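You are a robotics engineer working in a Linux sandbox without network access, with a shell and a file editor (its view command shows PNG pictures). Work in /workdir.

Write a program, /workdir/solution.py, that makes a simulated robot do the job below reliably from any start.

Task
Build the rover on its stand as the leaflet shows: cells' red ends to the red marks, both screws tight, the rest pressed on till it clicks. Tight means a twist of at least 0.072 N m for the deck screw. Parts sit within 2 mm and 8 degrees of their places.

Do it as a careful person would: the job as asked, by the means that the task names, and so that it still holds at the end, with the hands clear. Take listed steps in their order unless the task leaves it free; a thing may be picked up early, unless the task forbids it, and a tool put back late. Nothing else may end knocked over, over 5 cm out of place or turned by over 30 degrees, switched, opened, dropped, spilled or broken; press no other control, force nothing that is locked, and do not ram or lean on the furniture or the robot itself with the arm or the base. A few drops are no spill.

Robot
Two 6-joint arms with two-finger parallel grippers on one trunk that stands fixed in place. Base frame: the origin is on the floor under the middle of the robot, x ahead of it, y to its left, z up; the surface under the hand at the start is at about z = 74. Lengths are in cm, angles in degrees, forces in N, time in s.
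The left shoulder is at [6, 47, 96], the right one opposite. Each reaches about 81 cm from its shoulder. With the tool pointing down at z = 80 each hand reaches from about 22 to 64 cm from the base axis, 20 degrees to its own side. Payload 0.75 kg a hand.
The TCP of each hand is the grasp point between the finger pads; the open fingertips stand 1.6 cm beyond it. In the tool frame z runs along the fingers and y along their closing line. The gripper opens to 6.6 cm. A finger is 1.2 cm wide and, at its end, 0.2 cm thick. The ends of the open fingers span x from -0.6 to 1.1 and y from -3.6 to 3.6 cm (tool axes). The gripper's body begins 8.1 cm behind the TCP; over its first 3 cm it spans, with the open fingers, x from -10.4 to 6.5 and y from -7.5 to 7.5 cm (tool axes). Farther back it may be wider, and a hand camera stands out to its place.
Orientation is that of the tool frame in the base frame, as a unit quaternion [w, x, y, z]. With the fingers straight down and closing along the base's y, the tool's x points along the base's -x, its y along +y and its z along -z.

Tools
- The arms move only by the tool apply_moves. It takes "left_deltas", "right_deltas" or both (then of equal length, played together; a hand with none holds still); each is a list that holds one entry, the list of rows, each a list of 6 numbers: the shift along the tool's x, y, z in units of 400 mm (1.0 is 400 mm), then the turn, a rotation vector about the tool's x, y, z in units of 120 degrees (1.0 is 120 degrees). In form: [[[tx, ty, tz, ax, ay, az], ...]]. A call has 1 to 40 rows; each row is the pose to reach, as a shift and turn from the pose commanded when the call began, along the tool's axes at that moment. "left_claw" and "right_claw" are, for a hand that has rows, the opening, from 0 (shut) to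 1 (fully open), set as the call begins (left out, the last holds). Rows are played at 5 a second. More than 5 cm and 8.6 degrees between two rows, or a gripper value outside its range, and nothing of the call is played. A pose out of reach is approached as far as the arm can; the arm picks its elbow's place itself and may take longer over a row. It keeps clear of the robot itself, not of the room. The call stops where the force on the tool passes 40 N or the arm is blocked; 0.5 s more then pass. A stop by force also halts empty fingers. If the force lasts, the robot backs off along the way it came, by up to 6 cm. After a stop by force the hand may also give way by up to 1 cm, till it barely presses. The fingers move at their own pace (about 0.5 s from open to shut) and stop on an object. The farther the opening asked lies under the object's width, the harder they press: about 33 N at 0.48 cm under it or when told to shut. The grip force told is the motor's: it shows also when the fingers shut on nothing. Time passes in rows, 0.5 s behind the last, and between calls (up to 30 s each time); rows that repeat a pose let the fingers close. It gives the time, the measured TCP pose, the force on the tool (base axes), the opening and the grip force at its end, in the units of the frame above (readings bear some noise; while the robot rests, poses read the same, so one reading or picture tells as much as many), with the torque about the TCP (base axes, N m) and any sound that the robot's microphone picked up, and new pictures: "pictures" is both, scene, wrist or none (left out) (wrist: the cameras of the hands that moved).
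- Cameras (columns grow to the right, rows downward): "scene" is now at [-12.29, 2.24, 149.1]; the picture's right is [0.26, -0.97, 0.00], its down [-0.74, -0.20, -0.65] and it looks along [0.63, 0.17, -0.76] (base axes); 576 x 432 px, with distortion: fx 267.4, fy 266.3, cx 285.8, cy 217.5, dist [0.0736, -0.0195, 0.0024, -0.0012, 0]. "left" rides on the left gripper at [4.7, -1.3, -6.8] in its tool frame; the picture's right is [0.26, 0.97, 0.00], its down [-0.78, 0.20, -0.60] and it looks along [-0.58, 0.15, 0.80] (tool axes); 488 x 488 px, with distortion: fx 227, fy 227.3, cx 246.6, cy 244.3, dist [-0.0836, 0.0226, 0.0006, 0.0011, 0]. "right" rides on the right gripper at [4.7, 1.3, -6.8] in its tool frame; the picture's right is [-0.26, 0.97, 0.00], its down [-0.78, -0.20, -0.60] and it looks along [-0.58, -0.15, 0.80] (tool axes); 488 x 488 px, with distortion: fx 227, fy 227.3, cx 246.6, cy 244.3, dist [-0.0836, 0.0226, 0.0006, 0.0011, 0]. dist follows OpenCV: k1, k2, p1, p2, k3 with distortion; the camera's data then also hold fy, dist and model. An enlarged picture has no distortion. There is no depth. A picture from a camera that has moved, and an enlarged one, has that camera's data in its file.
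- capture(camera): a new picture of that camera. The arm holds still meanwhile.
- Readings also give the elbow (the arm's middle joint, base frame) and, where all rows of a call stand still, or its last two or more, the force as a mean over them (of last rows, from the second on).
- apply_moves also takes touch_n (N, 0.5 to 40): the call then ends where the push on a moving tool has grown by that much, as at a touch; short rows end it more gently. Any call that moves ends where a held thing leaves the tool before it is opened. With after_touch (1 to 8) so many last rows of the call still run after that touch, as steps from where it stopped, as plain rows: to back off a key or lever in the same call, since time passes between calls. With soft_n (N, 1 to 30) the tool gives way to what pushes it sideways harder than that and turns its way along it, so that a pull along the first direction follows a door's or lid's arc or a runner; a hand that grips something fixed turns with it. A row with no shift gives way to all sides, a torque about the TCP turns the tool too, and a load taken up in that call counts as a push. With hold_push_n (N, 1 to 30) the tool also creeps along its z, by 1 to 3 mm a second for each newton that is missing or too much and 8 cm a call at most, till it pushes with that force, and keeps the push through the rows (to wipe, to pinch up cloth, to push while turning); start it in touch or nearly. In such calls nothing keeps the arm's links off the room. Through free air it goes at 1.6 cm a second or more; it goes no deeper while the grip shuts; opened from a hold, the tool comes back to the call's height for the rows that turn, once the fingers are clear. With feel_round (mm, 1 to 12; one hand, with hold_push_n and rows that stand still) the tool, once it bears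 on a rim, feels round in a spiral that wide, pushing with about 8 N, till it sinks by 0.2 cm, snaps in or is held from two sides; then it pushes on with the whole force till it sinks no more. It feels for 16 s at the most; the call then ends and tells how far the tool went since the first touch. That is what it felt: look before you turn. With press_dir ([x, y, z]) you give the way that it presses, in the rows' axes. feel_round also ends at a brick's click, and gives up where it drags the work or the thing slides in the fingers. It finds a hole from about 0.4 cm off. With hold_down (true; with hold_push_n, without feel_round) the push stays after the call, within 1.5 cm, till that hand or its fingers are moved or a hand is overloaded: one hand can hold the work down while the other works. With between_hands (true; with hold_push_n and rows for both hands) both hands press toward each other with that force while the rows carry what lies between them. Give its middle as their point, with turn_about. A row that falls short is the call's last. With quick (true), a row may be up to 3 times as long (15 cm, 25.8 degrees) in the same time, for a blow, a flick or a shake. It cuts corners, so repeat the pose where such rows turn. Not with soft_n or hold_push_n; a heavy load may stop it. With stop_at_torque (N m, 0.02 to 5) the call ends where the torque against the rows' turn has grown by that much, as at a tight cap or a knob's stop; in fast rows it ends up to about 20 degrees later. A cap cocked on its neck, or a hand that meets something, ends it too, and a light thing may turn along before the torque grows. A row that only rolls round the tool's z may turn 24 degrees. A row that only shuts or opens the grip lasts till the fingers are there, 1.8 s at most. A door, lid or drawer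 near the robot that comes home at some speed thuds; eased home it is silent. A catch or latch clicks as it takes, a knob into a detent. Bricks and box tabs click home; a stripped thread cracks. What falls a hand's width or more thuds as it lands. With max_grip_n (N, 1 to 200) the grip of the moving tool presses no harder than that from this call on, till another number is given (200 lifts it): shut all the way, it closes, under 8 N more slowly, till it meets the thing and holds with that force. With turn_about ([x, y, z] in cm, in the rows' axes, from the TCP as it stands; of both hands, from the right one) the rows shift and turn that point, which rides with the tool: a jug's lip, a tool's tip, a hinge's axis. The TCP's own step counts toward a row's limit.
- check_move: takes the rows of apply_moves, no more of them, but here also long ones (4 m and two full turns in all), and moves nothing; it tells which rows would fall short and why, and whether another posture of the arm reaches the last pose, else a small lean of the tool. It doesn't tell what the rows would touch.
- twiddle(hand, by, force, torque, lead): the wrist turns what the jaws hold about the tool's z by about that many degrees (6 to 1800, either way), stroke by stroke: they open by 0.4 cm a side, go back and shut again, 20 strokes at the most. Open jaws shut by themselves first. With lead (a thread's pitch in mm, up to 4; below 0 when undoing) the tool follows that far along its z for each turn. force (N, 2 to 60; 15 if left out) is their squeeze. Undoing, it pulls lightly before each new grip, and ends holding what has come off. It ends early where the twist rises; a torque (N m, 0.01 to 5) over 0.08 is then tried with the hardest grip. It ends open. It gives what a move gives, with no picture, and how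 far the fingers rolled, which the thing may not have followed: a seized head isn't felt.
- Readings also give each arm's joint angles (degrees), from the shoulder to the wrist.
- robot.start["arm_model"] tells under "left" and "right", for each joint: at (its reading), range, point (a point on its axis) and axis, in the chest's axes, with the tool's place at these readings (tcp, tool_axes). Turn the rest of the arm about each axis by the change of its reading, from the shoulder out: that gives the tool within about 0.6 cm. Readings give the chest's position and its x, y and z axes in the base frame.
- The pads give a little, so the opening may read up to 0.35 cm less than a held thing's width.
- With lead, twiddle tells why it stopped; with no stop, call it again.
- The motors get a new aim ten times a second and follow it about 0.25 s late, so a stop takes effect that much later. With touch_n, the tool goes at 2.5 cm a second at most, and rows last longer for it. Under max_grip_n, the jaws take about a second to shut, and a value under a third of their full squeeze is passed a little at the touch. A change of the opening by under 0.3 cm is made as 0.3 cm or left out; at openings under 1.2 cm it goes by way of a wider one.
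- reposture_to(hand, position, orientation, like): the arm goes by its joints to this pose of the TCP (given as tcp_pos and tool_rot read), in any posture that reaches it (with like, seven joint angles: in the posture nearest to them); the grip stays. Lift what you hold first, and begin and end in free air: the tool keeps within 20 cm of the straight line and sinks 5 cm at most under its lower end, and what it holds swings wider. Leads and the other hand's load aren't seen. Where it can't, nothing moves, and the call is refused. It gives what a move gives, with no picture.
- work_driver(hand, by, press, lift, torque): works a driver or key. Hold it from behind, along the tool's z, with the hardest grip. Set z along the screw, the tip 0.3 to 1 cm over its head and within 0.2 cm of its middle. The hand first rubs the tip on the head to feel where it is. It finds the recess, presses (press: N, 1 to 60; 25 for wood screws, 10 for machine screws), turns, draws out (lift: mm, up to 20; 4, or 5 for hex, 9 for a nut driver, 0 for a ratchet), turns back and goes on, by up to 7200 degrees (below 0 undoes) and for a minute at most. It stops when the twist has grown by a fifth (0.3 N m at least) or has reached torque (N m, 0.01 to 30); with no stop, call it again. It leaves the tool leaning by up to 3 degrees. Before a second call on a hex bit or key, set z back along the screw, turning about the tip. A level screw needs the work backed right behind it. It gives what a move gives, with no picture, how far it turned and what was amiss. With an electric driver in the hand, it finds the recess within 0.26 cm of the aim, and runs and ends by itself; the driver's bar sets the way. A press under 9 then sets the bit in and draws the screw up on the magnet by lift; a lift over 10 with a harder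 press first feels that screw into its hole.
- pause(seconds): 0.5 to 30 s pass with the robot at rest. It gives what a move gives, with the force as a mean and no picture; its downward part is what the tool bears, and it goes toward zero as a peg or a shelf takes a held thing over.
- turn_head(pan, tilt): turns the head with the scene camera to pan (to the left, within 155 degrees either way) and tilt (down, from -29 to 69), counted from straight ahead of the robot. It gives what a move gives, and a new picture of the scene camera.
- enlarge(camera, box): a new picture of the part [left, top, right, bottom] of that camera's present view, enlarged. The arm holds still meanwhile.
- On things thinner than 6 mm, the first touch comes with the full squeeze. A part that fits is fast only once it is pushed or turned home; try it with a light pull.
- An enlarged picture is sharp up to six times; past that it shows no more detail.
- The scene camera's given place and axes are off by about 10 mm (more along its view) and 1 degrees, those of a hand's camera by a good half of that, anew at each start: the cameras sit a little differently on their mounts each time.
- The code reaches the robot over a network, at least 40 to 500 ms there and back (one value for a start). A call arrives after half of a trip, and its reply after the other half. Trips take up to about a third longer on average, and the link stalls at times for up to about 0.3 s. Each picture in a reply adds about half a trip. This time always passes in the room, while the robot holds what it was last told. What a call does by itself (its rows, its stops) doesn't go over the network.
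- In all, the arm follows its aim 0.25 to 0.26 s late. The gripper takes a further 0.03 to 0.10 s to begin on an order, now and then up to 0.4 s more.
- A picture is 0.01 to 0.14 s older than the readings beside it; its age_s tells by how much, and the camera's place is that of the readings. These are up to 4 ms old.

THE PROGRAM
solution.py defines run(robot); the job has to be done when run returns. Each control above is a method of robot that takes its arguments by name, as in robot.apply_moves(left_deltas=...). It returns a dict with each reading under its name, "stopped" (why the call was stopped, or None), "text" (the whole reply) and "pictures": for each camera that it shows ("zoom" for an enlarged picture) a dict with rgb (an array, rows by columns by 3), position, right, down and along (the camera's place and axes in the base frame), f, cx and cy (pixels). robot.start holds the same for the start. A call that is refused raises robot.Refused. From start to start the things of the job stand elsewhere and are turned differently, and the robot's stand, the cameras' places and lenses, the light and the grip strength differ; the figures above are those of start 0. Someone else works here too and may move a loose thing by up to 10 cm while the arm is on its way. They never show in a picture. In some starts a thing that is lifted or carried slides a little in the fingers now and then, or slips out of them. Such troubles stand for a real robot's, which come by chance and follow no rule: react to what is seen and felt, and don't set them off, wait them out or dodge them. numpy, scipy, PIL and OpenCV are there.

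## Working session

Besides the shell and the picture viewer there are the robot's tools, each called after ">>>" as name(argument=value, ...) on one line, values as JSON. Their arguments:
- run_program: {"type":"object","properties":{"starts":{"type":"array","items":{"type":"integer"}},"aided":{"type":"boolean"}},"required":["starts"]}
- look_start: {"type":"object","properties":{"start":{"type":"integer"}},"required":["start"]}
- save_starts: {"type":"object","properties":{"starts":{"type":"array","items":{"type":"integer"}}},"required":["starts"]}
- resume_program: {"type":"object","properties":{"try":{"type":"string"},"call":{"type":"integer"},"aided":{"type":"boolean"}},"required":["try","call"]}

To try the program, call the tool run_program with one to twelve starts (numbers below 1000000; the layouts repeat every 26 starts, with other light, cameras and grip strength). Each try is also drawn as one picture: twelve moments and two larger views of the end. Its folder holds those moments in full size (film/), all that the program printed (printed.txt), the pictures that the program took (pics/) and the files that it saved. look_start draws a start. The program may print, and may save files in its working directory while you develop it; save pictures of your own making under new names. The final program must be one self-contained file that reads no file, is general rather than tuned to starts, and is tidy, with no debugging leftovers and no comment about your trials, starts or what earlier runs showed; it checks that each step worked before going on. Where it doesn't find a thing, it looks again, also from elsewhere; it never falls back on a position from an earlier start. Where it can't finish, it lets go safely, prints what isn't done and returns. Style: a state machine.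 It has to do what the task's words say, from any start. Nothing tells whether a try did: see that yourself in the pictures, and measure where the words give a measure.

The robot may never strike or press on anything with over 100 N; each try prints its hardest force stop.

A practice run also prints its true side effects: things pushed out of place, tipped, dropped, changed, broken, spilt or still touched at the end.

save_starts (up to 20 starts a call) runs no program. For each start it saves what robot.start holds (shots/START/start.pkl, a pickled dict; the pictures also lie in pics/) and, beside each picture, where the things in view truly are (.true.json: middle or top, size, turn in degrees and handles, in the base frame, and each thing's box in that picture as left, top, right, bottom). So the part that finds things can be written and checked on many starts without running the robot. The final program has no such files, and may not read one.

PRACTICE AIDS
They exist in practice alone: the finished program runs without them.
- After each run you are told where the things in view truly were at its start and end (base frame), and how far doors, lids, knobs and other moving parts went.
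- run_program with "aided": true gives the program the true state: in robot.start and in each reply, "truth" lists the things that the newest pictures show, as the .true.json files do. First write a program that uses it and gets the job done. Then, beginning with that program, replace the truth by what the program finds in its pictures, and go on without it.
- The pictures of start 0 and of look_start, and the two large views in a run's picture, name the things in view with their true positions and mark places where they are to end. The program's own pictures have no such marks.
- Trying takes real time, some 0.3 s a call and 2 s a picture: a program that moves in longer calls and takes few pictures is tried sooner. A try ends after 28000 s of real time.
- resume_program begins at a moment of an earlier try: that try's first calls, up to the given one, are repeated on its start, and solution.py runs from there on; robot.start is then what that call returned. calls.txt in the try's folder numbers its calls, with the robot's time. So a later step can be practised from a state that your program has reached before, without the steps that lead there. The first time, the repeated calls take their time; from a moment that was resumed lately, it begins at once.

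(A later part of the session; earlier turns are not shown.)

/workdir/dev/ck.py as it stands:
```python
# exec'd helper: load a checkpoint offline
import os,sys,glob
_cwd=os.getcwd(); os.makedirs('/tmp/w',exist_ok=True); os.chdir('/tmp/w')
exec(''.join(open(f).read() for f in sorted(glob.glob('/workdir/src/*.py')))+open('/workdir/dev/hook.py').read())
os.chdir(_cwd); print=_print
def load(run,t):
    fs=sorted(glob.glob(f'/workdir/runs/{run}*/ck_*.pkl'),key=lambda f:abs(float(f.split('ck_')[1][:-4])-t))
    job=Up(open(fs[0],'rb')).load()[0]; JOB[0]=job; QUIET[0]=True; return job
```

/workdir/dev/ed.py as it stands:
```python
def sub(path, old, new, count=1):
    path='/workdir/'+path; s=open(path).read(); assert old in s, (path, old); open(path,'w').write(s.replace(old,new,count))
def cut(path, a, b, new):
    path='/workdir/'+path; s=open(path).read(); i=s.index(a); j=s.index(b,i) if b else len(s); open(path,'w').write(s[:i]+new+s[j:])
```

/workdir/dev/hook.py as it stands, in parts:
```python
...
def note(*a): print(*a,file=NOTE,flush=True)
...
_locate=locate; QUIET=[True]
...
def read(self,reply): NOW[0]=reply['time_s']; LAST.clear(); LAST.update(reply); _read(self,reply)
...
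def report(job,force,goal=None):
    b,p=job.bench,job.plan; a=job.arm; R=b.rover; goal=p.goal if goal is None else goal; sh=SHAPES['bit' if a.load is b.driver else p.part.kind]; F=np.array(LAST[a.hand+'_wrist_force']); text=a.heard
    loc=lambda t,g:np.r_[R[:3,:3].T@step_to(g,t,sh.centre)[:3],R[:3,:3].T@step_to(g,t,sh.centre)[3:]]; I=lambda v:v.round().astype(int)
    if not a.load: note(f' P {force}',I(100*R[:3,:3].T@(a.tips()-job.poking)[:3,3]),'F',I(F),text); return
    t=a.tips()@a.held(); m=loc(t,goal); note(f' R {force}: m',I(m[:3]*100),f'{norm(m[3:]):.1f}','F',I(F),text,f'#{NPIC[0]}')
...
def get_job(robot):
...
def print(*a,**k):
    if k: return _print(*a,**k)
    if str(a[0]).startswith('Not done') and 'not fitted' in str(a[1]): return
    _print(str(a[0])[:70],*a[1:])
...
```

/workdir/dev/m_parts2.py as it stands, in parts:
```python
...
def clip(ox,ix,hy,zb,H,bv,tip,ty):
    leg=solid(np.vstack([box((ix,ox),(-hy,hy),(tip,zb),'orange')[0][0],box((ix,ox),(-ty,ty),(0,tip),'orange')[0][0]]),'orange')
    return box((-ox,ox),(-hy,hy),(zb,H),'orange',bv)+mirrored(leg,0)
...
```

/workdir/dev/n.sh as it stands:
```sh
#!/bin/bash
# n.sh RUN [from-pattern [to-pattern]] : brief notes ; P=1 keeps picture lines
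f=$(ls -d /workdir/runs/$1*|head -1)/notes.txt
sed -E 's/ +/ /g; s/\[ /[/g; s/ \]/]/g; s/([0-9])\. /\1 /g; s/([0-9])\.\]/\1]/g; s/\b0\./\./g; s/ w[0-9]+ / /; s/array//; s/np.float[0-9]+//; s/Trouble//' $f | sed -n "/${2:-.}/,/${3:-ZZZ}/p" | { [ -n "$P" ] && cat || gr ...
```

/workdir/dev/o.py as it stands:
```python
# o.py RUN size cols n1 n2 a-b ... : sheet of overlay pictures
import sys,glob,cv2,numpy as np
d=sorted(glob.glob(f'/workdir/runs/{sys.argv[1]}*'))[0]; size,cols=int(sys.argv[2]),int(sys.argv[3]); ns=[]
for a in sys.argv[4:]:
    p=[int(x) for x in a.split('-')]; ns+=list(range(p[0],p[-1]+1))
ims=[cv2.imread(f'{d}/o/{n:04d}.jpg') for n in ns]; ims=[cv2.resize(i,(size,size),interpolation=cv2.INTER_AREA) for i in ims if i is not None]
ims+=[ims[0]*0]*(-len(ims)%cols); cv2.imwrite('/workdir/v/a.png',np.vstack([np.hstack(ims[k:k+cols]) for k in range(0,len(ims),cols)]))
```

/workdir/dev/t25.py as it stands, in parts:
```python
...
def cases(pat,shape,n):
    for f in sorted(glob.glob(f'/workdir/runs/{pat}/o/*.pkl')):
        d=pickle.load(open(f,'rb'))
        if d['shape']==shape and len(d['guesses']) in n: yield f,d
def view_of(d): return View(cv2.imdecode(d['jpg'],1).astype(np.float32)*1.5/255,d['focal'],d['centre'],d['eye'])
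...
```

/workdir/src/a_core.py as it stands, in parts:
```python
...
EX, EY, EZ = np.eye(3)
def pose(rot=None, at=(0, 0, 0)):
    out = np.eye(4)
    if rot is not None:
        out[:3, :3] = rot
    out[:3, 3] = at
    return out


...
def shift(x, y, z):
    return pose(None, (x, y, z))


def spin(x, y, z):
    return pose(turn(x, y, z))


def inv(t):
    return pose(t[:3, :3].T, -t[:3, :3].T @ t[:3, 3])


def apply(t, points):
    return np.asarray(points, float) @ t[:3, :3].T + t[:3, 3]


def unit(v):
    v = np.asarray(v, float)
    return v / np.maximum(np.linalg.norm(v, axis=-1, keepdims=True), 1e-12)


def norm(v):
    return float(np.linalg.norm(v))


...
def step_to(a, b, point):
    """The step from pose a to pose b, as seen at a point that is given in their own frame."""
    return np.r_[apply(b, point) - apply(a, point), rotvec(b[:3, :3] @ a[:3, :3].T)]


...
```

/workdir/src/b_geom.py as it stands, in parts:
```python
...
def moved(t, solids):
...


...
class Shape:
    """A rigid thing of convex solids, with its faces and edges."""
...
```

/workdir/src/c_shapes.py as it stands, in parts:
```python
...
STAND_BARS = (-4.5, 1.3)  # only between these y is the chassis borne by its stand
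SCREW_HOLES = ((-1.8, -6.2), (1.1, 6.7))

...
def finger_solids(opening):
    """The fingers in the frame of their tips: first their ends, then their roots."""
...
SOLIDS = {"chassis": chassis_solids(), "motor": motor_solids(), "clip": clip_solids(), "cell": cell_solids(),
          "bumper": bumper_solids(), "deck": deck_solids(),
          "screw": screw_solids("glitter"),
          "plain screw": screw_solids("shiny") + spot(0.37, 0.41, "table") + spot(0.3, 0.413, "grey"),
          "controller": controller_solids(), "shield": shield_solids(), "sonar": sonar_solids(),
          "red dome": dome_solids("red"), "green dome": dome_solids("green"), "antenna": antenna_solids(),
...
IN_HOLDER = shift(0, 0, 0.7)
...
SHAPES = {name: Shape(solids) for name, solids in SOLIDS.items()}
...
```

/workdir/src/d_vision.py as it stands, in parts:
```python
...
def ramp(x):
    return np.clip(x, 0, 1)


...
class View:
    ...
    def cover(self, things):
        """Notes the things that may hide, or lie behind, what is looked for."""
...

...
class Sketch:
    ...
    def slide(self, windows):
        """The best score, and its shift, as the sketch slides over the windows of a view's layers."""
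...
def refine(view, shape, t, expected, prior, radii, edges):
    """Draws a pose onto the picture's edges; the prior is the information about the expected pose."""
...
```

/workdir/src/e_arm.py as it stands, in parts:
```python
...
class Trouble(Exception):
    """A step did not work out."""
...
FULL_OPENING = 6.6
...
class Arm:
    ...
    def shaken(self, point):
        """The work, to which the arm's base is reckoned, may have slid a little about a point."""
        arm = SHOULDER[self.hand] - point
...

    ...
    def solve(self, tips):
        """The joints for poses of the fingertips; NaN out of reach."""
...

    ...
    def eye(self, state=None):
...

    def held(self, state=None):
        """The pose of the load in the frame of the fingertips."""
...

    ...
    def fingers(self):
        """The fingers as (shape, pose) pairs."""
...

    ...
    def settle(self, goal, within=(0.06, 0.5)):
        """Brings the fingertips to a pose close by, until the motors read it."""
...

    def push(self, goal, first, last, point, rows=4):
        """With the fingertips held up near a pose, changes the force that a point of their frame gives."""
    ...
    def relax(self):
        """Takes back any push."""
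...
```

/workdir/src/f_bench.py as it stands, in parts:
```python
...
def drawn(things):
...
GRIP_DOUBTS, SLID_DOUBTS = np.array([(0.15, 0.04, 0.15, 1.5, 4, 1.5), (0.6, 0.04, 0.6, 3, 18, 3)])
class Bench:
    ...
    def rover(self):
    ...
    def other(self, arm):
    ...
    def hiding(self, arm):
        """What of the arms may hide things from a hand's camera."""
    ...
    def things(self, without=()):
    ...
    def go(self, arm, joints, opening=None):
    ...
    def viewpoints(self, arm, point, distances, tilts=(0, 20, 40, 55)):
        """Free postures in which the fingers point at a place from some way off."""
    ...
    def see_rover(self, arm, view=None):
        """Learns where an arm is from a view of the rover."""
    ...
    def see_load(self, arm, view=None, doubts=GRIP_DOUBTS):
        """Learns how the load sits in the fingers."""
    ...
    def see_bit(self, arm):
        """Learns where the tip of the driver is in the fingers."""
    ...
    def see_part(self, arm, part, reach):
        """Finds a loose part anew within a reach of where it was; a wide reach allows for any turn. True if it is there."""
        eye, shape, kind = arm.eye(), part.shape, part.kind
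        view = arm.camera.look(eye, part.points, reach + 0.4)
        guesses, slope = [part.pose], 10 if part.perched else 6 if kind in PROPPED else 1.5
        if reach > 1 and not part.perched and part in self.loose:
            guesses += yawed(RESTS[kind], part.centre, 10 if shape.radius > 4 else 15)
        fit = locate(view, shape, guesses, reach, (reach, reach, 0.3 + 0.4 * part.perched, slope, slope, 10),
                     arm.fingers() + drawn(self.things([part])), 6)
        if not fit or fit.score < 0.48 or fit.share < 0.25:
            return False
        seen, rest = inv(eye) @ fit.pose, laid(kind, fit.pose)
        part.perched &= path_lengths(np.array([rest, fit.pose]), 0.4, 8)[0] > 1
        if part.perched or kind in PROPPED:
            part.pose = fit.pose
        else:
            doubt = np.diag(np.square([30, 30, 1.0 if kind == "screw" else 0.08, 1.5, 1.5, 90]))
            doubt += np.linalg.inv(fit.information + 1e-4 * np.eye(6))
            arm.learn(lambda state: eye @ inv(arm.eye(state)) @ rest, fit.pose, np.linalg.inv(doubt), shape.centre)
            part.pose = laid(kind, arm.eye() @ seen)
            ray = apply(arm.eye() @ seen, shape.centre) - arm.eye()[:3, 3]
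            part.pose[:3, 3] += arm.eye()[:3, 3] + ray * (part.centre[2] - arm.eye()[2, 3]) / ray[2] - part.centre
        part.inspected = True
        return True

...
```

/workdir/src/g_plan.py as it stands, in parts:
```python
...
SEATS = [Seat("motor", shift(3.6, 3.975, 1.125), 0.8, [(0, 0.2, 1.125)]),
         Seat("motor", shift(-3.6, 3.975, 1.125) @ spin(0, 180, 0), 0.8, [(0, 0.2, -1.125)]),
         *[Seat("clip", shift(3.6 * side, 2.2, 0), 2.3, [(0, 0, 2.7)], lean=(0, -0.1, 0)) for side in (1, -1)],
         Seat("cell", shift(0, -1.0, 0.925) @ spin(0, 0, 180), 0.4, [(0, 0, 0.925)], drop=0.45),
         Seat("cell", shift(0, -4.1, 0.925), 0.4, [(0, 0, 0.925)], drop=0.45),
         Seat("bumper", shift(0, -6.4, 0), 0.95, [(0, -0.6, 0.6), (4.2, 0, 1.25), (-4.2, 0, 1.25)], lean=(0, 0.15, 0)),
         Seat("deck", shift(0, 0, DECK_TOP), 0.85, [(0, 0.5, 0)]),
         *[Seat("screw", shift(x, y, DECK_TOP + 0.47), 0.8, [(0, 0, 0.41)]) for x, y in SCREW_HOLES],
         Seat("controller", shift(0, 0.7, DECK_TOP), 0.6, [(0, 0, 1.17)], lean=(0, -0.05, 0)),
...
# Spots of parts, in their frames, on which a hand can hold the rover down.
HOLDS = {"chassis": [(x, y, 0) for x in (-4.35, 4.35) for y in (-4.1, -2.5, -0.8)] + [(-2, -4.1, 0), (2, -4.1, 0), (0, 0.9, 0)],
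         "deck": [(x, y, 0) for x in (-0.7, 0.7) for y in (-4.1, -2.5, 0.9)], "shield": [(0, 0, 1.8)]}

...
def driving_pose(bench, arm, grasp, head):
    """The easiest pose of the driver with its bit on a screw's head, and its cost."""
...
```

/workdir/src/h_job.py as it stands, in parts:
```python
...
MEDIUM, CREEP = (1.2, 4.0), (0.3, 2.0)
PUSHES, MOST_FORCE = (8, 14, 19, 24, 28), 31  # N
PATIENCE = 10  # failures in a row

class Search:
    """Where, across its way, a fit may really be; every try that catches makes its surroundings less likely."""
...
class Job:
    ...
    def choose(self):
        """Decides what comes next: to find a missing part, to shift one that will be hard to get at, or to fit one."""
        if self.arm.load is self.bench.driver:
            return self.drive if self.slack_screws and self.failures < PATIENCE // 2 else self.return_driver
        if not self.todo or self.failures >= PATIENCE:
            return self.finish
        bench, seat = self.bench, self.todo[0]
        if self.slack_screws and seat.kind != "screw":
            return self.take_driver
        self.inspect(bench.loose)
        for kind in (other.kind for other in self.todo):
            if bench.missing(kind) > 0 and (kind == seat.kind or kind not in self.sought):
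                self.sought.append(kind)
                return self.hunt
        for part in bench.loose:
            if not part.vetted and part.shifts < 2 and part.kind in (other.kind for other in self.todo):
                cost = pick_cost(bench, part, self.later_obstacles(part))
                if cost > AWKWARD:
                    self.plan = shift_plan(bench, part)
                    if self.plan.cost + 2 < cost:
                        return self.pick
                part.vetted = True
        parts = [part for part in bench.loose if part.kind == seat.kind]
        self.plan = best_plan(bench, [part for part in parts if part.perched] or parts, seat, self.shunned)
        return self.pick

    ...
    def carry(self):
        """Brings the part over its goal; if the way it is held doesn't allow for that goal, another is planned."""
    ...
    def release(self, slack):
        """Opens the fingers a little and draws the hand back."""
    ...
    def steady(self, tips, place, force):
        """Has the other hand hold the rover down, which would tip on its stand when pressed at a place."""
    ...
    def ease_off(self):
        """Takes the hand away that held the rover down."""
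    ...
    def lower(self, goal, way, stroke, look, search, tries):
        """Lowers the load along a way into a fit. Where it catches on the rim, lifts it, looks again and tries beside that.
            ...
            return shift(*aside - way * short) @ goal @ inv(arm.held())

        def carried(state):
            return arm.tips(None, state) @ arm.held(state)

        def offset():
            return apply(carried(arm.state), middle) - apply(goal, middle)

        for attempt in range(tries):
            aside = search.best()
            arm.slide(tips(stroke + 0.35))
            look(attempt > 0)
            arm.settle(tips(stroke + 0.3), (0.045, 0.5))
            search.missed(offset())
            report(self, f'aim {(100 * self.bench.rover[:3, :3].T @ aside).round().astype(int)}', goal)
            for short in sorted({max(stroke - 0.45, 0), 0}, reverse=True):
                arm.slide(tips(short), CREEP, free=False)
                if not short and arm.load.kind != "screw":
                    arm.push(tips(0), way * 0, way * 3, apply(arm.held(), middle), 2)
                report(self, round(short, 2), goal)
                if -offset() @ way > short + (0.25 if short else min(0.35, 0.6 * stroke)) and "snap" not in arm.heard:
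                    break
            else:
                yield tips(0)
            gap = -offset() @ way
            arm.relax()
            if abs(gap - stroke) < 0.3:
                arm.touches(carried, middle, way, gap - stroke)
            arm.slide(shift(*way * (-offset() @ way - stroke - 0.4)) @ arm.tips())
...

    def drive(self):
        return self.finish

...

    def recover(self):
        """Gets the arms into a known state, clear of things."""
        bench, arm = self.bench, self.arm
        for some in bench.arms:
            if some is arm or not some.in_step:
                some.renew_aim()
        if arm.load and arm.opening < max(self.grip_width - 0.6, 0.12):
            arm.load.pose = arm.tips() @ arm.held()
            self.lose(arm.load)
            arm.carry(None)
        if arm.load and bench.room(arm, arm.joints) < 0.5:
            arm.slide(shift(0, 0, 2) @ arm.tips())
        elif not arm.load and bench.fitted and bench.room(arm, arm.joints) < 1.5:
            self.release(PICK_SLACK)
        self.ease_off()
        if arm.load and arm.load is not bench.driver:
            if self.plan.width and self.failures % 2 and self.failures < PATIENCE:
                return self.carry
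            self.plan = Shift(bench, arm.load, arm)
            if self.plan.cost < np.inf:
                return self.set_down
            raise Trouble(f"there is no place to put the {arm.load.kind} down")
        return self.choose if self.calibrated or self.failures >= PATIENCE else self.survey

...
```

```bash
cd /workdir && cat > /tmp/e.py <<'EOF'
exec(open('/workdir/dev/ed.py').read())
H='src/h_job.py'
cut(H,'    def drive(self):','    def recover(self):','''    def see_driver(self):
        """Finds how the driver sits in the fingers."""
        self.see_load()
        self.arm.carry(self.arm.load, self.arm.held(), GRIP_DOUBTS)
        self.bench.see_bit(self.arm)

    def watch_bit(self, head):
        """Has the other hand's camera look at the bit, which is over a screw's head, from two sides."""
        bench, arm, helper = self.bench, self.arm, self.bench.other(self.arm)
        postures = bench.viewpoints(helper, head, (5, 8, 11), (20, 40, 55, 70))
        sights, seen_from = unit((helper.tips(postures) @ helper.mount)[:, :3, 3] - head), []
        costs = 3 * ramp(sights[:, 2] - 0.6) + 0.3 * bench.random.random(len(postures))
        for _ in range(min(4, len(postures))):
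            alike = sum(abs(unit(sights[:, :2]) @ side) for side in seen_from)
            best = (costs + 2 * alike + np.linalg.norm(postures - helper.joints, axis=1) / 300).argmin()
            costs += np.exp(-np.linalg.norm(sights - sights[best], axis=1) / 0.2)
            bench.go(helper, postures[best])
            view = helper.camera.look(helper.eye(), np.array([head, head + 4 * EZ]), 3.5)
            helper.shaken(bench.rover[:3, 3])
            if bench.see_rover(helper) and bench.see_rover(helper, view):
                view.eye = helper.eye()
                seen_from += [unit(sights[best, :2])] if bench.watch_bit(arm, view) else []
                note('  bit', len(seen_from), bench.rover[:3, :3].T @ ((arm.tips() @ arm.held())[:3, 3] - head), sights[best])
            if len(seen_from) == 2:
                break

    def drive(self):
        """Sets the bit in a screw's head and presses, which starts the driver, till its clutch clicks."""
        bench, arm, screw = self.bench, self.arm, self.slack_screws[0]
        head = apply(screw.pose, 0.41 * EZ)
        self.see_driver()
        goal, cost = driving_pose(bench, arm, inv(arm.held()), head)
        if cost == np.inf:
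            self.failures += 1
            return self.return_driver

        def tips(height):
            return shift(*aside + height * EZ) @ goal @ inv(arm.held())

        def height():
            return (arm.tips() @ arm.held())[2, 3] - head[2]

        aside = bench.random.normal(0, 0.04 * self.failures, 3) * [1, 1, 0]
        bench.go(arm, arm.solve(tips(1.3)))
        arm.shaken(bench.rover[:3, 3])
        bench.see_rover(arm)
        self.see_driver()
        arm.settle(tips(1.0), (0.15, 0.7))
        self.watch_bit(head)
        self.steady(tips(-0.9), head, 15)
        arm.settle(tips(0.35), (0.05, 0.5))
        arm.heard = ""
        arm.slide(tips(-0.2), CREEP, free=False)
        for before, force in zip((0,) + DRIVING_PUSHES, DRIVING_PUSHES):
            clicked = "click" in arm.heard
            arm.push(tips(np.clip(height(), -1.0, 0)), -before * EZ, -force * EZ, arm.held()[:3, 3])
            report(self, force, goal)
            if clicked:
                break
        tight = "click" in arm.heard and height() < -0.45
        arm.relax()
        arm.slide(shift(0, 0, 1.3 - height()) @ arm.tips())
        self.ease_off()
        if not tight:
            raise Trouble("the driver has not tightened the screw")
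        screw.pose = shift(0, 0, -SCREW_RISE) @ screw.pose
        self.slack_screws.pop(0)
        self.failures = 0
        return self.choose

    def return_driver(self):
        """Stands the driver back in its holder."""
        bench, arm, driver, holder = self.bench, self.arm, self.bench.driver, self.bench.holder
        depth = holder.shape.high[2] - IN_HOLDER[2, 3]

        def look(_=None):
            self.see_driver()
            bench.see_part(arm, holder, 1.0)
            goal[:3, 3] = (holder.pose @ IN_HOLDER)[:3, 3]

        goal = driver.pose.copy()
        self.see_driver()
        bench.go(arm, arm.solve(shift(0, 0, depth + 1.5) @ goal @ inv(arm.held())))
        look()
        if next(self.lower(goal, -EZ, depth, look, Search(-EZ, 2.5), 10), None) is None:
            raise Trouble("the driver does not go into its holder")
        arm.weight = 0.0
        self.release(FULL_OPENING)
        bench.fixtures.append(driver)
        if not bench.see_part(arm, driver, 1.0):
            self.undone.append("the driver does not seem to stand in its holder")
        return self.choose

''')
sub(H,'''PATIENCE = 10''','''DRIVING_PUSHES = (4, 8, 12, 12, 12, 12, 15, 15, 15)
PATIENCE = 10''')
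sub(H,'''            for short in sorted({max(stroke - 0.45, 0), 0}, reverse=True):
''','''            for short, lag in stages:
''')
sub(H,'''short + (0.25 if short else min(0.35, 0.6 * stroke)) and''','''short + lag and''')
sub(H,'''        for attempt in range(tries):
''','''        stages = [(stroke - past, lag) for past, lag in ((0.45, 0.25), (1.2, 0.5)) if stroke > past + 0.1]
        stages.append((0, np.clip(0.15 * stroke, min(0.35, 0.6 * stroke), 0.8)))
        for attempt in range(tries):
''')
sub(H,'''        if self.slack_screws and seat.kind != "screw":
''','''        if self.slack_screws and seat.kind != "screw" and self.failures < PATIENCE - 2:
''')
sub(H,'''            return self.drive if self.slack_screws and self.failures < PATIENCE // 2 else self.return_driver
''','''            return self.drive if self.slack_screws and self.failures not in (4, PATIENCE - 2) else self.return_driver
''')
G='src/g_plan.py'
sub(G,'''[(x, y, 0) for x in (-4.35, 4.35) for y in (-4.1, -2.5, -0.8)] + [(-2, -4.1, 0), (2, -4.1, 0), (0, 0.9, 0)]''','''[(x, y, 0) for x in (-4.35, 4.35) for y in (-3.7, -2.5, -0.8, 0.3)] + [(-2, -3.9, 0), (2, -3.9, 0)]''')
sub(G,'''for y in (-4.1, -2.5, 0.9)], "shield": [(0, 0, 1.8)]}''','''for y in (-3.8, -2.5, 0.2)], "shield": [(0, -0.35, 1.8)]}''')
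sub(G,'DECK_TOP + 0.47','DECK_TOP + SCREW_RISE')
sub('src/c_shapes.py','''SCREW_HOLES = ((-1.8, -6.2), (1.1, 6.7))''','''SCREW_HOLES, SCREW_RISE = ((-1.8, -6.2), (1.1, 6.7)), 0.47  # how far a screw stands out before it is driven''')
F='src/f_bench.py'
sub(F,'''                     arm.fingers() + drawn(self.things([part])), 6)
        if not fit or fit.score < 0.48 or fit.share < 0.25:''','''                     arm.hiding() + drawn(self.things([part])), 6)
        if not fit or fit.score < 0.48 or fit.share < 0.25:''')
sub('dev/hook.py',"SHAPES['bit' if a.load is b.driver else p.part.kind]","SHAPES['bit' if a.load is b.driver else p.part.kind]")
sub('dev/hook.py',"b,p=job.bench,job.plan; a=job.arm;","b,p=job.bench,job.plan; a=job.arm;")
EOF
python3 /tmp/e.py; cat > dev/e17.py <<'EOF'
def run(robot):
    job,_=get_job(robot); arm=job.arm; arm.carry(arm.load,arm.held()@spin(0,0,180)@shift(0,0,-0.3)); d=job.bench.driver; d.pose=d.pose@spin(0,0,180)@shift(0,0,-0.3)
    job.run(job.choose)
EOF
dev/mk.sh hook e17; grep -n "def traced" -A5 dev/hook.py | cut -c1-150
```

```text
2693 solution.py
25:def traced(name):
26-    f=getattr(Job,name)
27-    @functools.wraps(f)
28-    def g(self,*a):
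29-        if name=='choose': checkpoint(self)
30-        JOB[0]=self; QUIET[0]=name=='survey'; p=self.plan
```

>>> resume_program(try="028_start0", call=725)

```text
start 0: the program ran to its end; ended at 3520 s after 1016 calls; force stops 1, the hardest at 40 N; side effects: none; picture: runs/033_start0/film.png
truly, at the start (base frame, cm): gear motor middle [32.2, 27.4, 75.1], turned -171.0 degrees; gear motor middle [39.6, 2.3, 75.1], turned 159.0 degrees; battery cell middle [41.0, 26.0, 74.9], turned -168.0 degrees; battery cell middle [50.4, 44.7, 74.9], turned 89.0 degrees; rover deck middle [43.3, -8.3, 76.0], turned -85.0 degrees; motor clip middle [28.3, 0.4, 74.6], turned 22.0 degrees; motor clip middle [51.9, 8.1, 74.6], turned -146.0 degrees; front bumper middle [44.9, 46.8, 74.8], turned -106.0 degrees; deck screw middle [22.5, -2.2, 74.3], turned -131.0 degrees; deck screw middle [28.7, -6.8, 74.3], turned -122.0 degrees; rover controller middle [44.0, 36.2, 74.8], turned -58.0 degrees; motor shield middle [61.7, 41.8, 74.9], turned -172.0 degrees; sonar sensor middle [51.5, 15.6, 74.7], turned 140.0 degrees; lamp dome middle [52.3, -22.1, 74.6], turned 103.0 degrees; lamp dome middle [56.0, -12.6, 74.6], turned 141.0 degrees; rover antenna middle [36.9, 51.7, 74.8], turned -56.0 degrees
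truly, at the end (base frame, cm): gear motor middle [41.4, 18.2, 77.9], turned 179.0 degrees; gear motor middle [41.2, 9.6, 77.9], turned 179.0 degrees; battery cell middle [33.3, 14.1, 77.7], turned -91.0 degrees; battery cell middle [36.4, 14.0, 77.7], turned 89.0 degrees; rover deck middle [37.7, 13.9, 80.8], turned -91.0 degrees; motor clip middle [39.6, 17.5, 78.2], turned 89.0 degrees; motor clip middle [39.5, 10.3, 78.2], turned 89.0 degrees; front bumper middle [30.5, 14.1, 77.6], turned -91.0 degrees; deck screw middle [44.1, 12.8, 80.3], turned 117.0 degrees; deck screw middle [31.2, 15.9, 80.3], turned 35.0 degrees; rover controller middle [38.3, 13.9, 81.6], turned -91.0 degrees; motor shield middle [38.0, 13.9, 82.7], turned -91.0 degrees; sonar sensor middle [32.4, 14.0, 82.4], turned -91.0 degrees; lamp dome middle [52.3, -22.1, 74.6], turned 103.0 degrees; lamp dome middle [56.0, -12.6, 74.6], turned 141.0 degrees; rover antenna middle [34.4, 26.6, 77.0], turned -15.0 degrees
drive: the driver has not tightened the screw
return_driver: the right arm was stopped: stopped in row 7 (right hand
pick: the controller is not where it was
insert: the rover can't be made out
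insert: the rover can't be made out
insert: the rover can't be made out
insert: the rover can't be made out
insert: the antenna does not go into its place
insert: the rover can't be made out
check: the antenna is not in its place
check: the antenna is not in its place
insert: the left arm can't reach
insert: the antenna does not go into its place
Not done: the cell has not clicked
Not done: the cell has not clicked
```

```bash
cd /workdir && dev/n.sh 033 '^drive' | cut -c1-2500
```

```text
drive t0 controller; bit 1 [.54 .04 1.02] [.55 .57 .61]; bit 2 [.52 .08 1.13] [-.57 .52 .64]; hold 10.4255319148936 [-.45 -.09 4.32] 40; held [-.03 0 -.04] [5.5 -1.4 20.4]; R 4: m [4 0 -14] .1 #17; R 8: m [2 2 -24] .2 #17; R 12: m [1 1 -46] .2 #17; > 754 heard: click; R 12: m [2 0 -70] 1.3 click #17; R 12: m [-1 1 -71] 1.3 click #17;CK760;drive t1568 controller; bit 1 [.04 -.01 1] [.09 .78 .61]; bit 2 [-.23 .02 1.33] [-.9 .19 .39]; hold 20.88235294117649 [-.87 -3.35 4.12] 14; held [-0 .07 -.15] [1.8 -1.2 21.5]; R 4: m [-16 4 24] .8 #32; R 8: m [-15 4 8] .9 #32; R 12: m [-10 3 -25] 1.0 #32; > 789 heard: click; R 12: m [-18 2 -32] 2.2 click #32; R 12: m [-19 3 -33] 2.2 click #32; !! ('the driver has not tightened the screw');CK796;drive t1650 controller; bit 1 [.21 .14 1.09] [-.07 .81 .58]; bit 2 [.13 .13 .86] [-.8 -.06 .6]; hold 20.88235294117649 [-.54 -3.34 4.12] 14; held [-.04 .06 -.15] [6 -7.9 25.1]; R 4: m [9 -2 -43] .5 #49; R 8: m [-4 -2 -63] .3 #49; > 824 heard: click; R 12: m [-6 -1 -65] .6 click #49; R 12: m [-7 0 -66] .7 click #49;CK830;return_driver t1729 controller; > 833 stopped in row 7 (right hand): the force on the tool passed its limit at 40 N (the readings are from after the stop); the c; !! ('the right arm was stopped: stopped in row 7 (right hand): the force on the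 tool passed its limit at 40 N (the readings are f;CK834;return_driver t1733 controller; R aim [0 0 0]: m [9 -8 647] .3 click #62; R 5.92: m [-1 -4 600] .4 click #62; R 5.17: m [10 8 521] .2 click #62; R 0: m [4 13 10] .3 click #62;CK857;
pick t1775 controller left cost .0 controller tilt 0>0 w3.8 at [43 35 75]; !! ('the controller is not where it was');CK861;
hunt t1794 controller;CK867;
pick t1800 controller left cost 2.4 controller tilt 30>30 w3.8 at [51 36 75];insert t1824 controller; R aim [0 0 0]: m [-4 -3 86] .2 #76; R .15: m [-8 11 33] .4 #76; R 0: m [-3 15 -5] .1 #76; R 8: m [-2 17 -8] .2 #76; R 14: m [-1 16 -9] .3 #76; > 892 heard: snap; R 19: m [-2 16 -20] .3 snap #76; check True (.8, ([-0 , .18, -.14, -.07, .39, -.02]));CK896;
pick t1852 shield left cost .0 shield tilt 0>0 w3.4 at [61 40 75];insert t1890 shield; R aim [0 0 0]: m [-3 -2 94] .2 #87; R .15: m [2 4 53] .4 #87; R aim [2 2 0]: m [4 3 89] .2 #90; R .15: m [6 5 58] .3 #90; R aim [0 -4 0]: m [-1 -3 91] .1 #93; R .15: m [-1 2 62] .3 #93; R aim [-4 10 0]: m [-9 4 87] .4 #96; R .15: m [-5 13 62] .4 #96; R aim [10 -6 0]: m [15 -11 95] .1 #99; R .15: m [17 -8 63] .2 #99; R aim [6 10 0]: m [6 10 93] .3 #102; R .15: m [-3 6 58] .1 #102; R aim [-4 -12 0]: m [-5 -12 88] .1 #105; R .15: m [-3 -3 59] .4 #105; R aim [-6 14 0]: m [1 4 98] .2 #108; R .15: m [4 27 58] .5 #108; R aim [16 2 0]: m [18 1 93] .3 #111; R .15: m [23 10 62] .6 #111; R aim [-10 14 0]: m [-4 17 83] .3 #114; R .15: m [4 24 60] .6 #114; R aim [-18 -4 0]: m [-21 -4 90] .1 #117; R .15: m [-15 2 60] .4 #117; R aim [2 -16 0]: m [0 -16 88] .1 #120; R .15: m [-4 -20 21] .2 #120; R 0: m [2 -14 8] .1 #120; R 8: m [0 -16 6] .1 #120; R 14: m [-2 -19 5] .1 #120; > 1010 heard: snap; R 19: m [-3 -22 -8] .2 snap #120; check True (.78, ([-.02, -.18, .02, -1.31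, .44, -.29]));CK1014;
pick t2081 sonar left cost 10.6 sonar tilt 40>50 w4.5 at [50 14 75];insert t2110 sonar; R aim [0 0 0]: m [-1 -1 101] .2 #131; R .25: m [-8 2 42] .1 #131; R 0: m [-4 9 -17] .3 #131; R 8: m [-5 8 -19] .3 #131; > 1036 heard: snap; R 14: m [-1 9 -29] .3 snap #131; check True (.78, ([.04, .13, -.18, -.38, -1.08, .52]));CK1040;
pick t2136 antenna left cost 3.6 antenna tilt 31>60 w1.57 at [36 51 75];insert t2162 antenna; hold 18.072000000000003 [3.97 -3.77 .32] 40; !! ("the rover can't be made out");insert t2185 antenna; hold 18.072000000000003 [3.97 -3.77 .32] 40; !! ("the rover can't be made out");CK1073;
pick t2223 antenna left cost .3 antenna tilt 40>40 w1.57 at [34 48 77];insert t2245 antenna; hold 18.072000000000003 [3.97 -3.77 .32] 40; !! ("the rover can't be made out");insert t2273 antenna; hold 18.072000000000003 [3.97 -3.77 .32] 40; !! ("the rover can't be made out");CK1110;
pick t2312 antenna left cost .3 antenna tilt 40>40 w1.57 at [33 25 77];insert t2332 antenna; hold 18.072000000000003 [3.97 -3.77 .32] 40; R aim [0 0 0]: m [2 -2 111] .1 #182; R .35: m [-1 13 82] .8 #182; R aim [-2 2 0]: m [-3 4 99] .1 #185; R .35: m [-2 21 76] .7 #185; R aim [2 -4 0]: m [-3 -9 101] .1 #188; R .35: m [13 19 85] .9 #188; R aim [8 4 0]: m [9 2 112] .3 #191; R .35: m [7 28 72] .8 #191; R aim [-8 6 0]: m [-18 3 102] .1 #194; R .35: m [-7 16 83] .2 #194; R aim [0 12 0]: m [-3 9 110] .2 #198; R .35: m [4 19 68] .6 #198; R aim [8 -10 0]: m [9 -9 111] .2 #202; R .35: m [9 -9 81] .3 #202; R aim [8 12 0]: m [2 -2 96] .6 #205; R .35: m [0 13 71] .2 #205; R aim [8 14 0]: m [7 13 121] .2 #208; R .35: m [9 26 79] .6 #208; R aim [-12 -10 0]: m [-12 -7 113] .1 #211; R .35: m [-14 11 71] 1.0 #211; R aim [-8 16 0]: m [-9 13 112] .1 #214; R .35: m [-5 28 80] .6 #214; R aim [0 -20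 0]: m [-2 -21 97] .1 #217; R .35: m [1 -16 85] .1 #217; R aim [20 2 0]: m [16 0 103] .2 #220; R .35: m [19 14 77] .4 #220; R aim [6 20 0]: m [-1 24 104] .1 #223; R .35: m [1 28 80] .4 #223; R aim [14 -16 0]: m [15 -17 111] .1 #226; R .35: m [11 1 80] .5 #226; R aim [-16 -12 0]: m [-17 -19 111] .2 #229; R .35: m [-16 5 78] .6 #229; !! ('the antenna does not go into its place');CK1265;
pick t2607 antenna left cost .4 antenna tilt 40>40 w1.57 at [24 -9 77];insert t2625 antenna; hold 18.072000000000003 [3.97 -3.77 .32] 40; !! ("the rover can't be made out");CK1287;
pick t2653 antenna left cost .4 antenna tilt 40>40 w1.57 at [24 -9 77];insert t2672 antenna; hold 18.072000000000003 [3.97 -3.77 .32] 40; R aim [0 0 0]: m [6 5 107] .3 #251; R .35: m [1 5 70] .3 #251; R aim [-2 -2 0]: m [-2 -5 108] .1 #254; R .35: m [4 2 83] .6 #254; R aim [-4 2 0]: m [-7 -2 96] .3 #257; R .35: m [-11 2 81] .2 #257; R aim [-2 8 0]: m [0 14 116] .2 #260; R .35: m [-3 15 82] .2 #260; R aim [8 -6 0]: m [-3 -11 90] .4 #263; R .35: m [-3 0 76] .5 #263; R aim [10 -4 0]: m [22 1 128] .2 #266; R .35: m [-1 28 69] .9 #266; R aim [-8 6 0]: m [-12 7 111] .1 #269; R .35: m [-3 26 83] .8 #269; R aim [8 -6 0]: m [8 -6 117] .3 #272; R .35: m [14 14 80] .8 #272; R aim [6 8 0]: m [7 11 110] .2 #275; R .35: m [9 25 79] .7 #275; R aim [8 -14 0]: m [6 -13 107] .2 #278; R .35: m [6 1 80] .2 #278; R aim [-16 -4 0]: m [-15 -4 93] .1 #281; R .35: m [-17 3 80] .5 #281; R aim [-8 14 0]: m [-14 17 112] .2 #285; R .35: m [6 12 42] .2 #285; R 0: m [0 32 23] .6 #285; R 8: m [-2 36 19] .7 #285; R 14: m [-4 66 -2] 1.5 #285; R 19: m [-11 77 -18] 1.7 #285; R 24: m [-17 99 -41] 2.2 #285; R 28: m [-21 121 -63] 2.6 #285; check False (.79, ([-.02, .42, .24, -1.74, -.18, -.71])); !! ('the antenna is not in its place');CK1414;
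pick t2897 antenna left cost .5 antenna tilt 45>40 w1.57 at [42 13 84];insert t2914 antenna; hold 18.072000000000003 [3.97 -3.77 .32] 40; R aim [0 0 0]: m [2 3 125] .2 #297; R .35: m [1 3 86] .5 #297; R aim [-2 -2 0]: m [-6 -1 111] .2 #300; R .35: m [-5 8 79] .6 #300; R aim [4 -4 0]: m [7 0 108] .1 #303; R .35: m [2 21 70] .6 #303; R aim [-2 -8 0]: m [-9 -17 99] .1 #306; R .35: m [0 22 70] .8 #306; R aim [-4 8 0]: m [-5 5 108] .1 #309; R .35: m [-9 24 81] .6 #309; R aim [6 -10 0]: m [1 -13 96] .1 #312; R .35: m [10 2 87] .4 #312; R aim [8 10 0]: m [6 8 110] .1 #316; R .35: m [8 7 74] .1 #316; R aim [14 -6 0]: m [10 -6 107] .2 #319; R .35: m [11 11 62] .4 #319; R aim [-14 6 0]: m [-17 6 109] .0 #322; R .35: m [-22 -3 78] .2 #322; R aim [0 18 0]: m [-4 12 90] .3 #325; R .35: m [-4 12 44] .3 #325; R 0: m [-7 37 23] .5 #325; R 8: m [-8 53 13] .8 #325; R 14: m [-16 84 -20] 1.5 #325; R 19: m [-25 96 -35] 1.7 #325; R 24: m [-34 111 -57] 1.9 #325; R 28: m [-35 124 -73] 2.3 #325; check False (.79, ([-.03, .39, .38, .52, -.28, .39])); !! ('the antenna is not in its place');CK1521;
pick t3102 antenna left cost .5 antenna tilt 42>40 w1.57 at [41 13 84];insert t3120 antenna; hold 18.072000000000003 [3.97 -3.77 .32] 40; R aim [0 0 0]: m [3 1 118] .2 #337; R .35: m [2 18 98] .7 #337; R aim [-4 0 0]: m [-3 1 113] .1 #340; R .35: m [-6 11 81] .7 #340; R aim [0 -6 0]: m [-2 -3 105] .2 #343; R .35: m [4 17 90] .8 #343; R aim [6 8 0]: m [6 14 102] .2 #346; R .35: m [11 16 79] .5 #346; R aim [8 -8 0]: m [5 -2 129] .0 #349; R .35: m [2 0 75] .8 #349; R aim [-12 4 0]: m [-13 1 85] .7 #352; R .35: m [-2 30 92] 1.3 #352; !! ("the left arm can't reach");insert t3235 antenna; hold 18.072000000000003 [3.97 -3.77 .32] 40; R aim [0 0 0]: m [-5 -14 109] .6 #361; R .35: m [-2 8 80] .4 #361; R aim [0 2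 0]: m [-3 -1 92] .2 #364; R .35: m [4 30 72] .6 #364; R aim [4 2 0]: m [4 1 110] .2 #367; R .35: m [8 17 92] .5 #367; R aim [0 6 0]: m [0 2 100] .4 #370; R .35: m [-1 16 81] 1.0 #370; R aim [10 -4 0]: m [5 -2 103] .2 #373; R .35: m [14 8 93] .4 #373; R aim [-8 10 0]: m [-6 22 124] .3 #376; R .35: m [-4 24 94] .7 #376; R aim [-12 4 0]: m [-11 4 110] .2 #379; R .35: m [-9 19 74] .5 #379; R aim [12 8 0]: m [12 13 125] .2 #382; R .35: m [12 23 74] .4 #382; R aim [12 -10 0]: m [14 -9 112] .1 #385; R .35: m [4 -13 74] .4 #385; R aim [-14 -6 0]: m [-7 -3 111] .2 #388; R .35: m [-7 16 92] 1.0 #388; R aim [4 -16 0]: m [4 -13 112] .2 #391; R .35: m [-1 5 97] .9 #391; R aim [2 14 0]: m [-2 13 109] .3 #394; R .35: m [-3 36 88] .8 #394; R aim [-20 -4 0]: m [-12 3 136] .4 #397; R .35: m [-20 6 88] .8 #397; R aim [18 2 0]: m [24 7 126] .4 #400; R .35: m [18 32 87] .9 #400; R aim [-18 -12 0]: m [-20 -13 107] .1 #403; R .35: m [-17 -11 94] .5 #403; R aim [8 -20 0]: m [9 -14 115] .3 #406; R .35: m [17 -12 96] .7 #406; !! ('the antenna does not go into its place');CK1740;finish t3515 antenna;
```

```bash
cd /workdir && grep -n -A12 '^insert t2162' runs/033_start0/notes.txt | cut -c1-120; python3 dev/o.py 033 430 3 $(grep -A12 '^insert t2162' runs/033_start0/notes.txt | grep -o '#[0-9]*' | tr -d '#' | sed -n '1p;3p;5p') 284-286
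```

```text
268:insert t2162 w400 antenna
269-   #139 built 0.75 sh0.53 [-0.01 -0.01 -0.09  0.18 -0.76 -0.05] n7 r0.7 0.3s
270-   #140 built 0.75 sh0.51 [-0.01 -0.01 -0.1   0.21 -0.87 -0.  ] n25 r0.7 0.8s
271-  hold 18.072000000000003 [ 3.97 -3.77  0.32] 40
272-   #141 built 0.58 sh0.79 [ 0.02  0.01  0.03  0.6  -0.49  0.09] n7 r0.8 0.5s
273-   #142 built 0.59 sh0.79 [ 0.02  0.01  0.03  0.56 -0.49  0.05] n25 r0.8 1.3s
274-   #143 built 0.58 sh0.82 [ 0.   -0.03  0.    0.64 -0.32  0.17] n7 r0.8 0.5s
275-   #144 built 0.58 sh0.82 [ 0.   -0.03  0.    0.66 -0.31  0.18] n25 r0.8 1.2s
276-  !! Trouble("the rover can't be made out")
277-recover t2171 w411 antenna
278-carry t2183 w415 antenna
279-   #145 antenna 0.84 sh0.80 [ 0.27  0.08  0.31 -0.94  2.51 -6.73] n7 r1.0 0.2s
280-   #146 antenna 0.85 sh0.84 [ 0.14  0.04  0.18 -0.55  1.14 -4.89] n7 r1.0 0.1s
```

View /workdir/v/a.png

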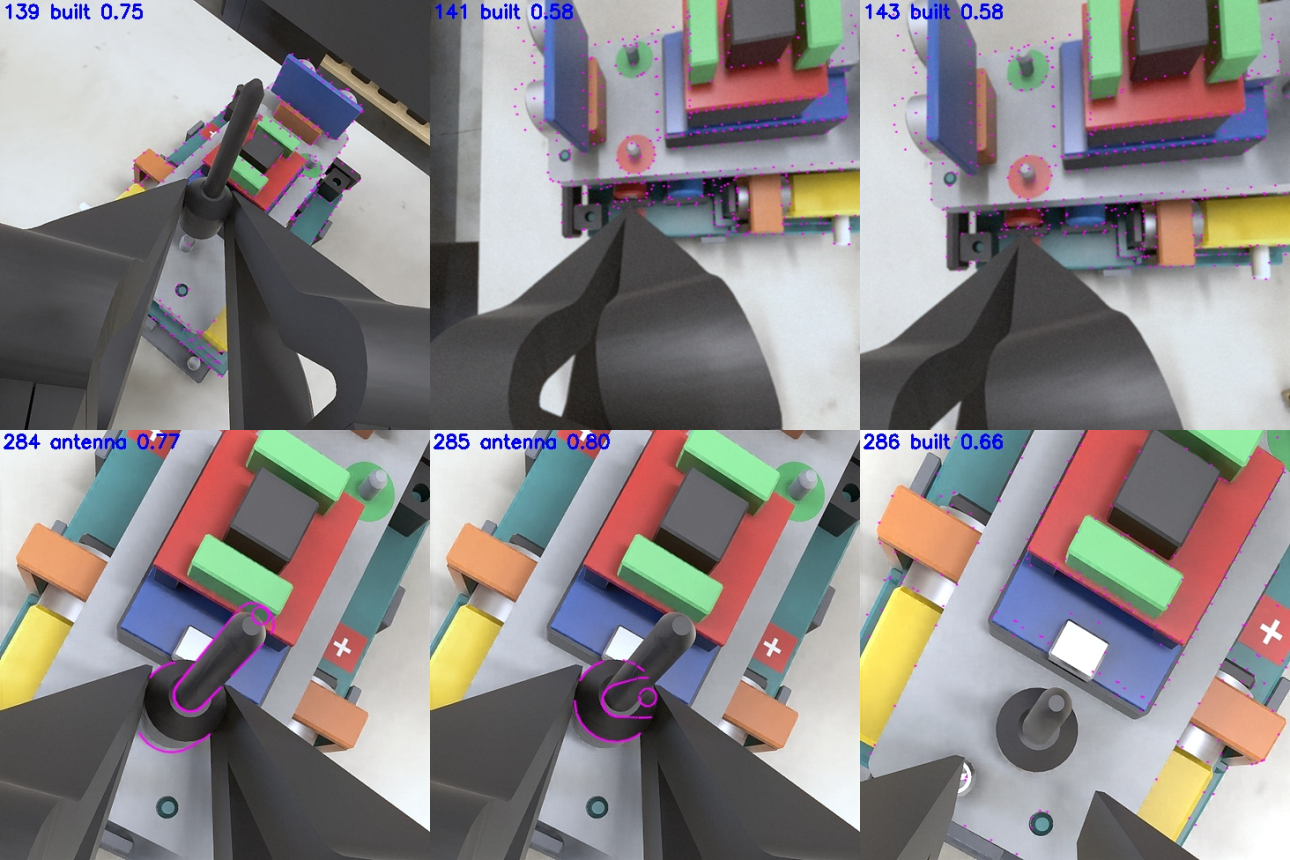

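```bash
cd /workdir && cat > dev/t28.py <<'EOF'
__name__='x'
exec(open('/workdir/dev/t25.py').read())
def seated(k): s=SEATS[k]; return moved(s.pose,SOLIDS[s.kind])
D=SOLIDS['deck']; up=lambda x:moved(SEATS[7].pose,x)
groups={'peg':(8,12,up(D[1:2])),'holes':(8,20,up(D[2:6])),'red':(8,14,up(D[6:8])),'green':(8,14,up(D[8:10])),'nubR':(8,10,up(D[10:11])),'nubF':(8,10,up(D[11:12])),'nubS':(8,12,up(D[12:13])),'plate':(8,20,up(D[:1])),
 'ctrl':(11,20,seated(10)),'shield':(12,20,seated(11)),'sonar':(13,20,seated(12)),'bumper':(7,20,seated(6)),'m0':(2,20,seated(0)),'m1':(2,20,seated(1)),'c0':(4,20,seated(2)),'c1':(4,20,seated(3)),'cell0':(6,20,seated(4)),'cell1':(6,20,seated(5)),
 'ant':(14,20,seated(13)),'rd':(15,20,seated(14)),'gd':(16,20,seated(15)),'w0':(17,20,seated(16)),'w1':(18,20,seated(17))}
acc={g:[] for g in groups}; seen=[]
for pat in sys.argv[1:]:
  for f,d in cases(pat,'built',(7,)):
    n=d['done']-1; v=view_of(d); e=np.r_[(inv(d['rover'])@v.eye)[:3,3],n]
    if n<7 or any(norm(e-x)<0.9 for x in seen): continue
    seen.append(e); o=[]; k=0
    for nm,p in d['others']:
        if nm=='fingers': o.append((Shape(finger_solids(d['opening'][int((inv(p)@d['eye'])[1,3]>0)])[k%2]),p)); k+=1
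        elif nm in SHAPES: o.append((SHAPES[nm],p))
    base=Shape(SOLIDS['chassis']+[p for k in range(7) for p in seated(k)]+(up(D[:1]+D[2:10]) if n>7 else []))
    tops=[(Shape(seated(k)),d['pose']) for k in range(10,n)]
    v.cover(o+tops); fit=refine(v,base,d['pose'],d['pose'],np.diag([10]*3+[1]*3),(4,3,1.5),600)
    if not fit or fit.score<0.65: continue
    R=fit.pose
    for g,(a,b,sol) in groups.items():
        if not a<=n<=b: continue
        S=Shape(sol); kind={'ctrl':10,'shield':11,'sonar':12,'bumper':6,'m0':0,'m1':1,'c0':2,'c1':3,'cell0':4,'cell1':5,'ant':13,'rd':14,'gd':15,'w0':16,'w1':17}.get(g,7)
        rest=[(Shape(seated(k)),R) for k in range(n) if k!=kind and k not in (8,9)]
        f2=_locate(v,S,[R],0.5,(.3,.3,.1,.2,.2,.2),o+rest+[(SHAPES['chassis'],R)])
        if f2 and f2.score>0.6 and f2.share>0.4:
            s=R[:3,:3].T@step_to(R,f2.pose,S.centre)[:3]; I=R[:3,:3].T@f2.information[:3,:3]@R[:3,:3]; u=unit(e[:3]-S.centre)
            acc[g].append((s,np.linalg.inv(np.linalg.inv(I+1e-3*np.eye(3))+.03**2*np.eye(3)+np.outer(u,u)*.3**2)))
print(len(seen))
for g,L in acc.items():
    if not L: continue
    w=np.ones(len(L))
    for _ in range(5):
        I=sum(k*i for k,(s,i) in zip(w,L))+np.eye(3)*4; m=np.linalg.solve(I,sum(k*i@s for k,(s,i) in zip(w,L))); w=np.array([1/(1+(s-m)@i@(s-m)/6) for s,i in L])
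    print(g,len(L),m,np.sqrt(np.diag(np.linalg.inv(I))),f'{w.mean():.2f}')
EOF
time python3 dev/t28.py '033*' '028*' '021_start1' '021_start0'
```

```text
84
peg 14 [ 0.04  0.35 -0.06] [0.01 0.01 0.03] 0.67
red 35 [-0.01 -0.    0.  ] [0.01 0.01 0.01] 0.98
green 33 [ 0.  0. -0.] [0.01 0.01 0.01] 0.98
nubR 7 [0.09 0.19 0.26] [0.03 0.02 0.04] 0.57
nubF 8 [ 0.06  0.1  -0.15] [0.03 0.03 0.07] 0.40
nubS 14 [0.06 0.13 0.08] [0.02 0.02 0.05] 0.43
plate 32 [ 0. -0. -0.] [0.01 0.01 0.01] 0.90
ctrl 10 [-0.01  0.18 -0.11] [0.01 0.01 0.03] 0.82
shield 17 [-0.01 -0.1  -0.05] [0.01 0.01 0.01] 0.96
sonar 13 [-0.    0.2  -0.03] [0.01 0.01 0.02] 0.84
bumper 15 [-0.  0.  0.] [0.01 0.01 0.02] 0.94
m0 3 [-0.    0.04  0.02] [0.02 0.02 0.04] 0.93
m1 10 [-0.    0.04 -0.01] [0.01 0.01 0.02] 0.93
c0 23 [-0.02 -0.01  0.  ] [0.01 0.01 0.02] 0.96
c1 29 [-0.01 -0.01  0.01] [0.01 0.01 0.02] 0.98
cell0 3 [ 0.05 -0.06 -0.04] [0.04 0.03 0.05] 0.92
ant 3 [-0.01  0.35  0.01] [0.02 0.03 0.04] 0.70
rd 3 [ 0.    0.01 -0.19] [0.04 0.02 0.05] 0.98
real	0m42.746s
user	1m23.018s
sys	0m0.343s
```

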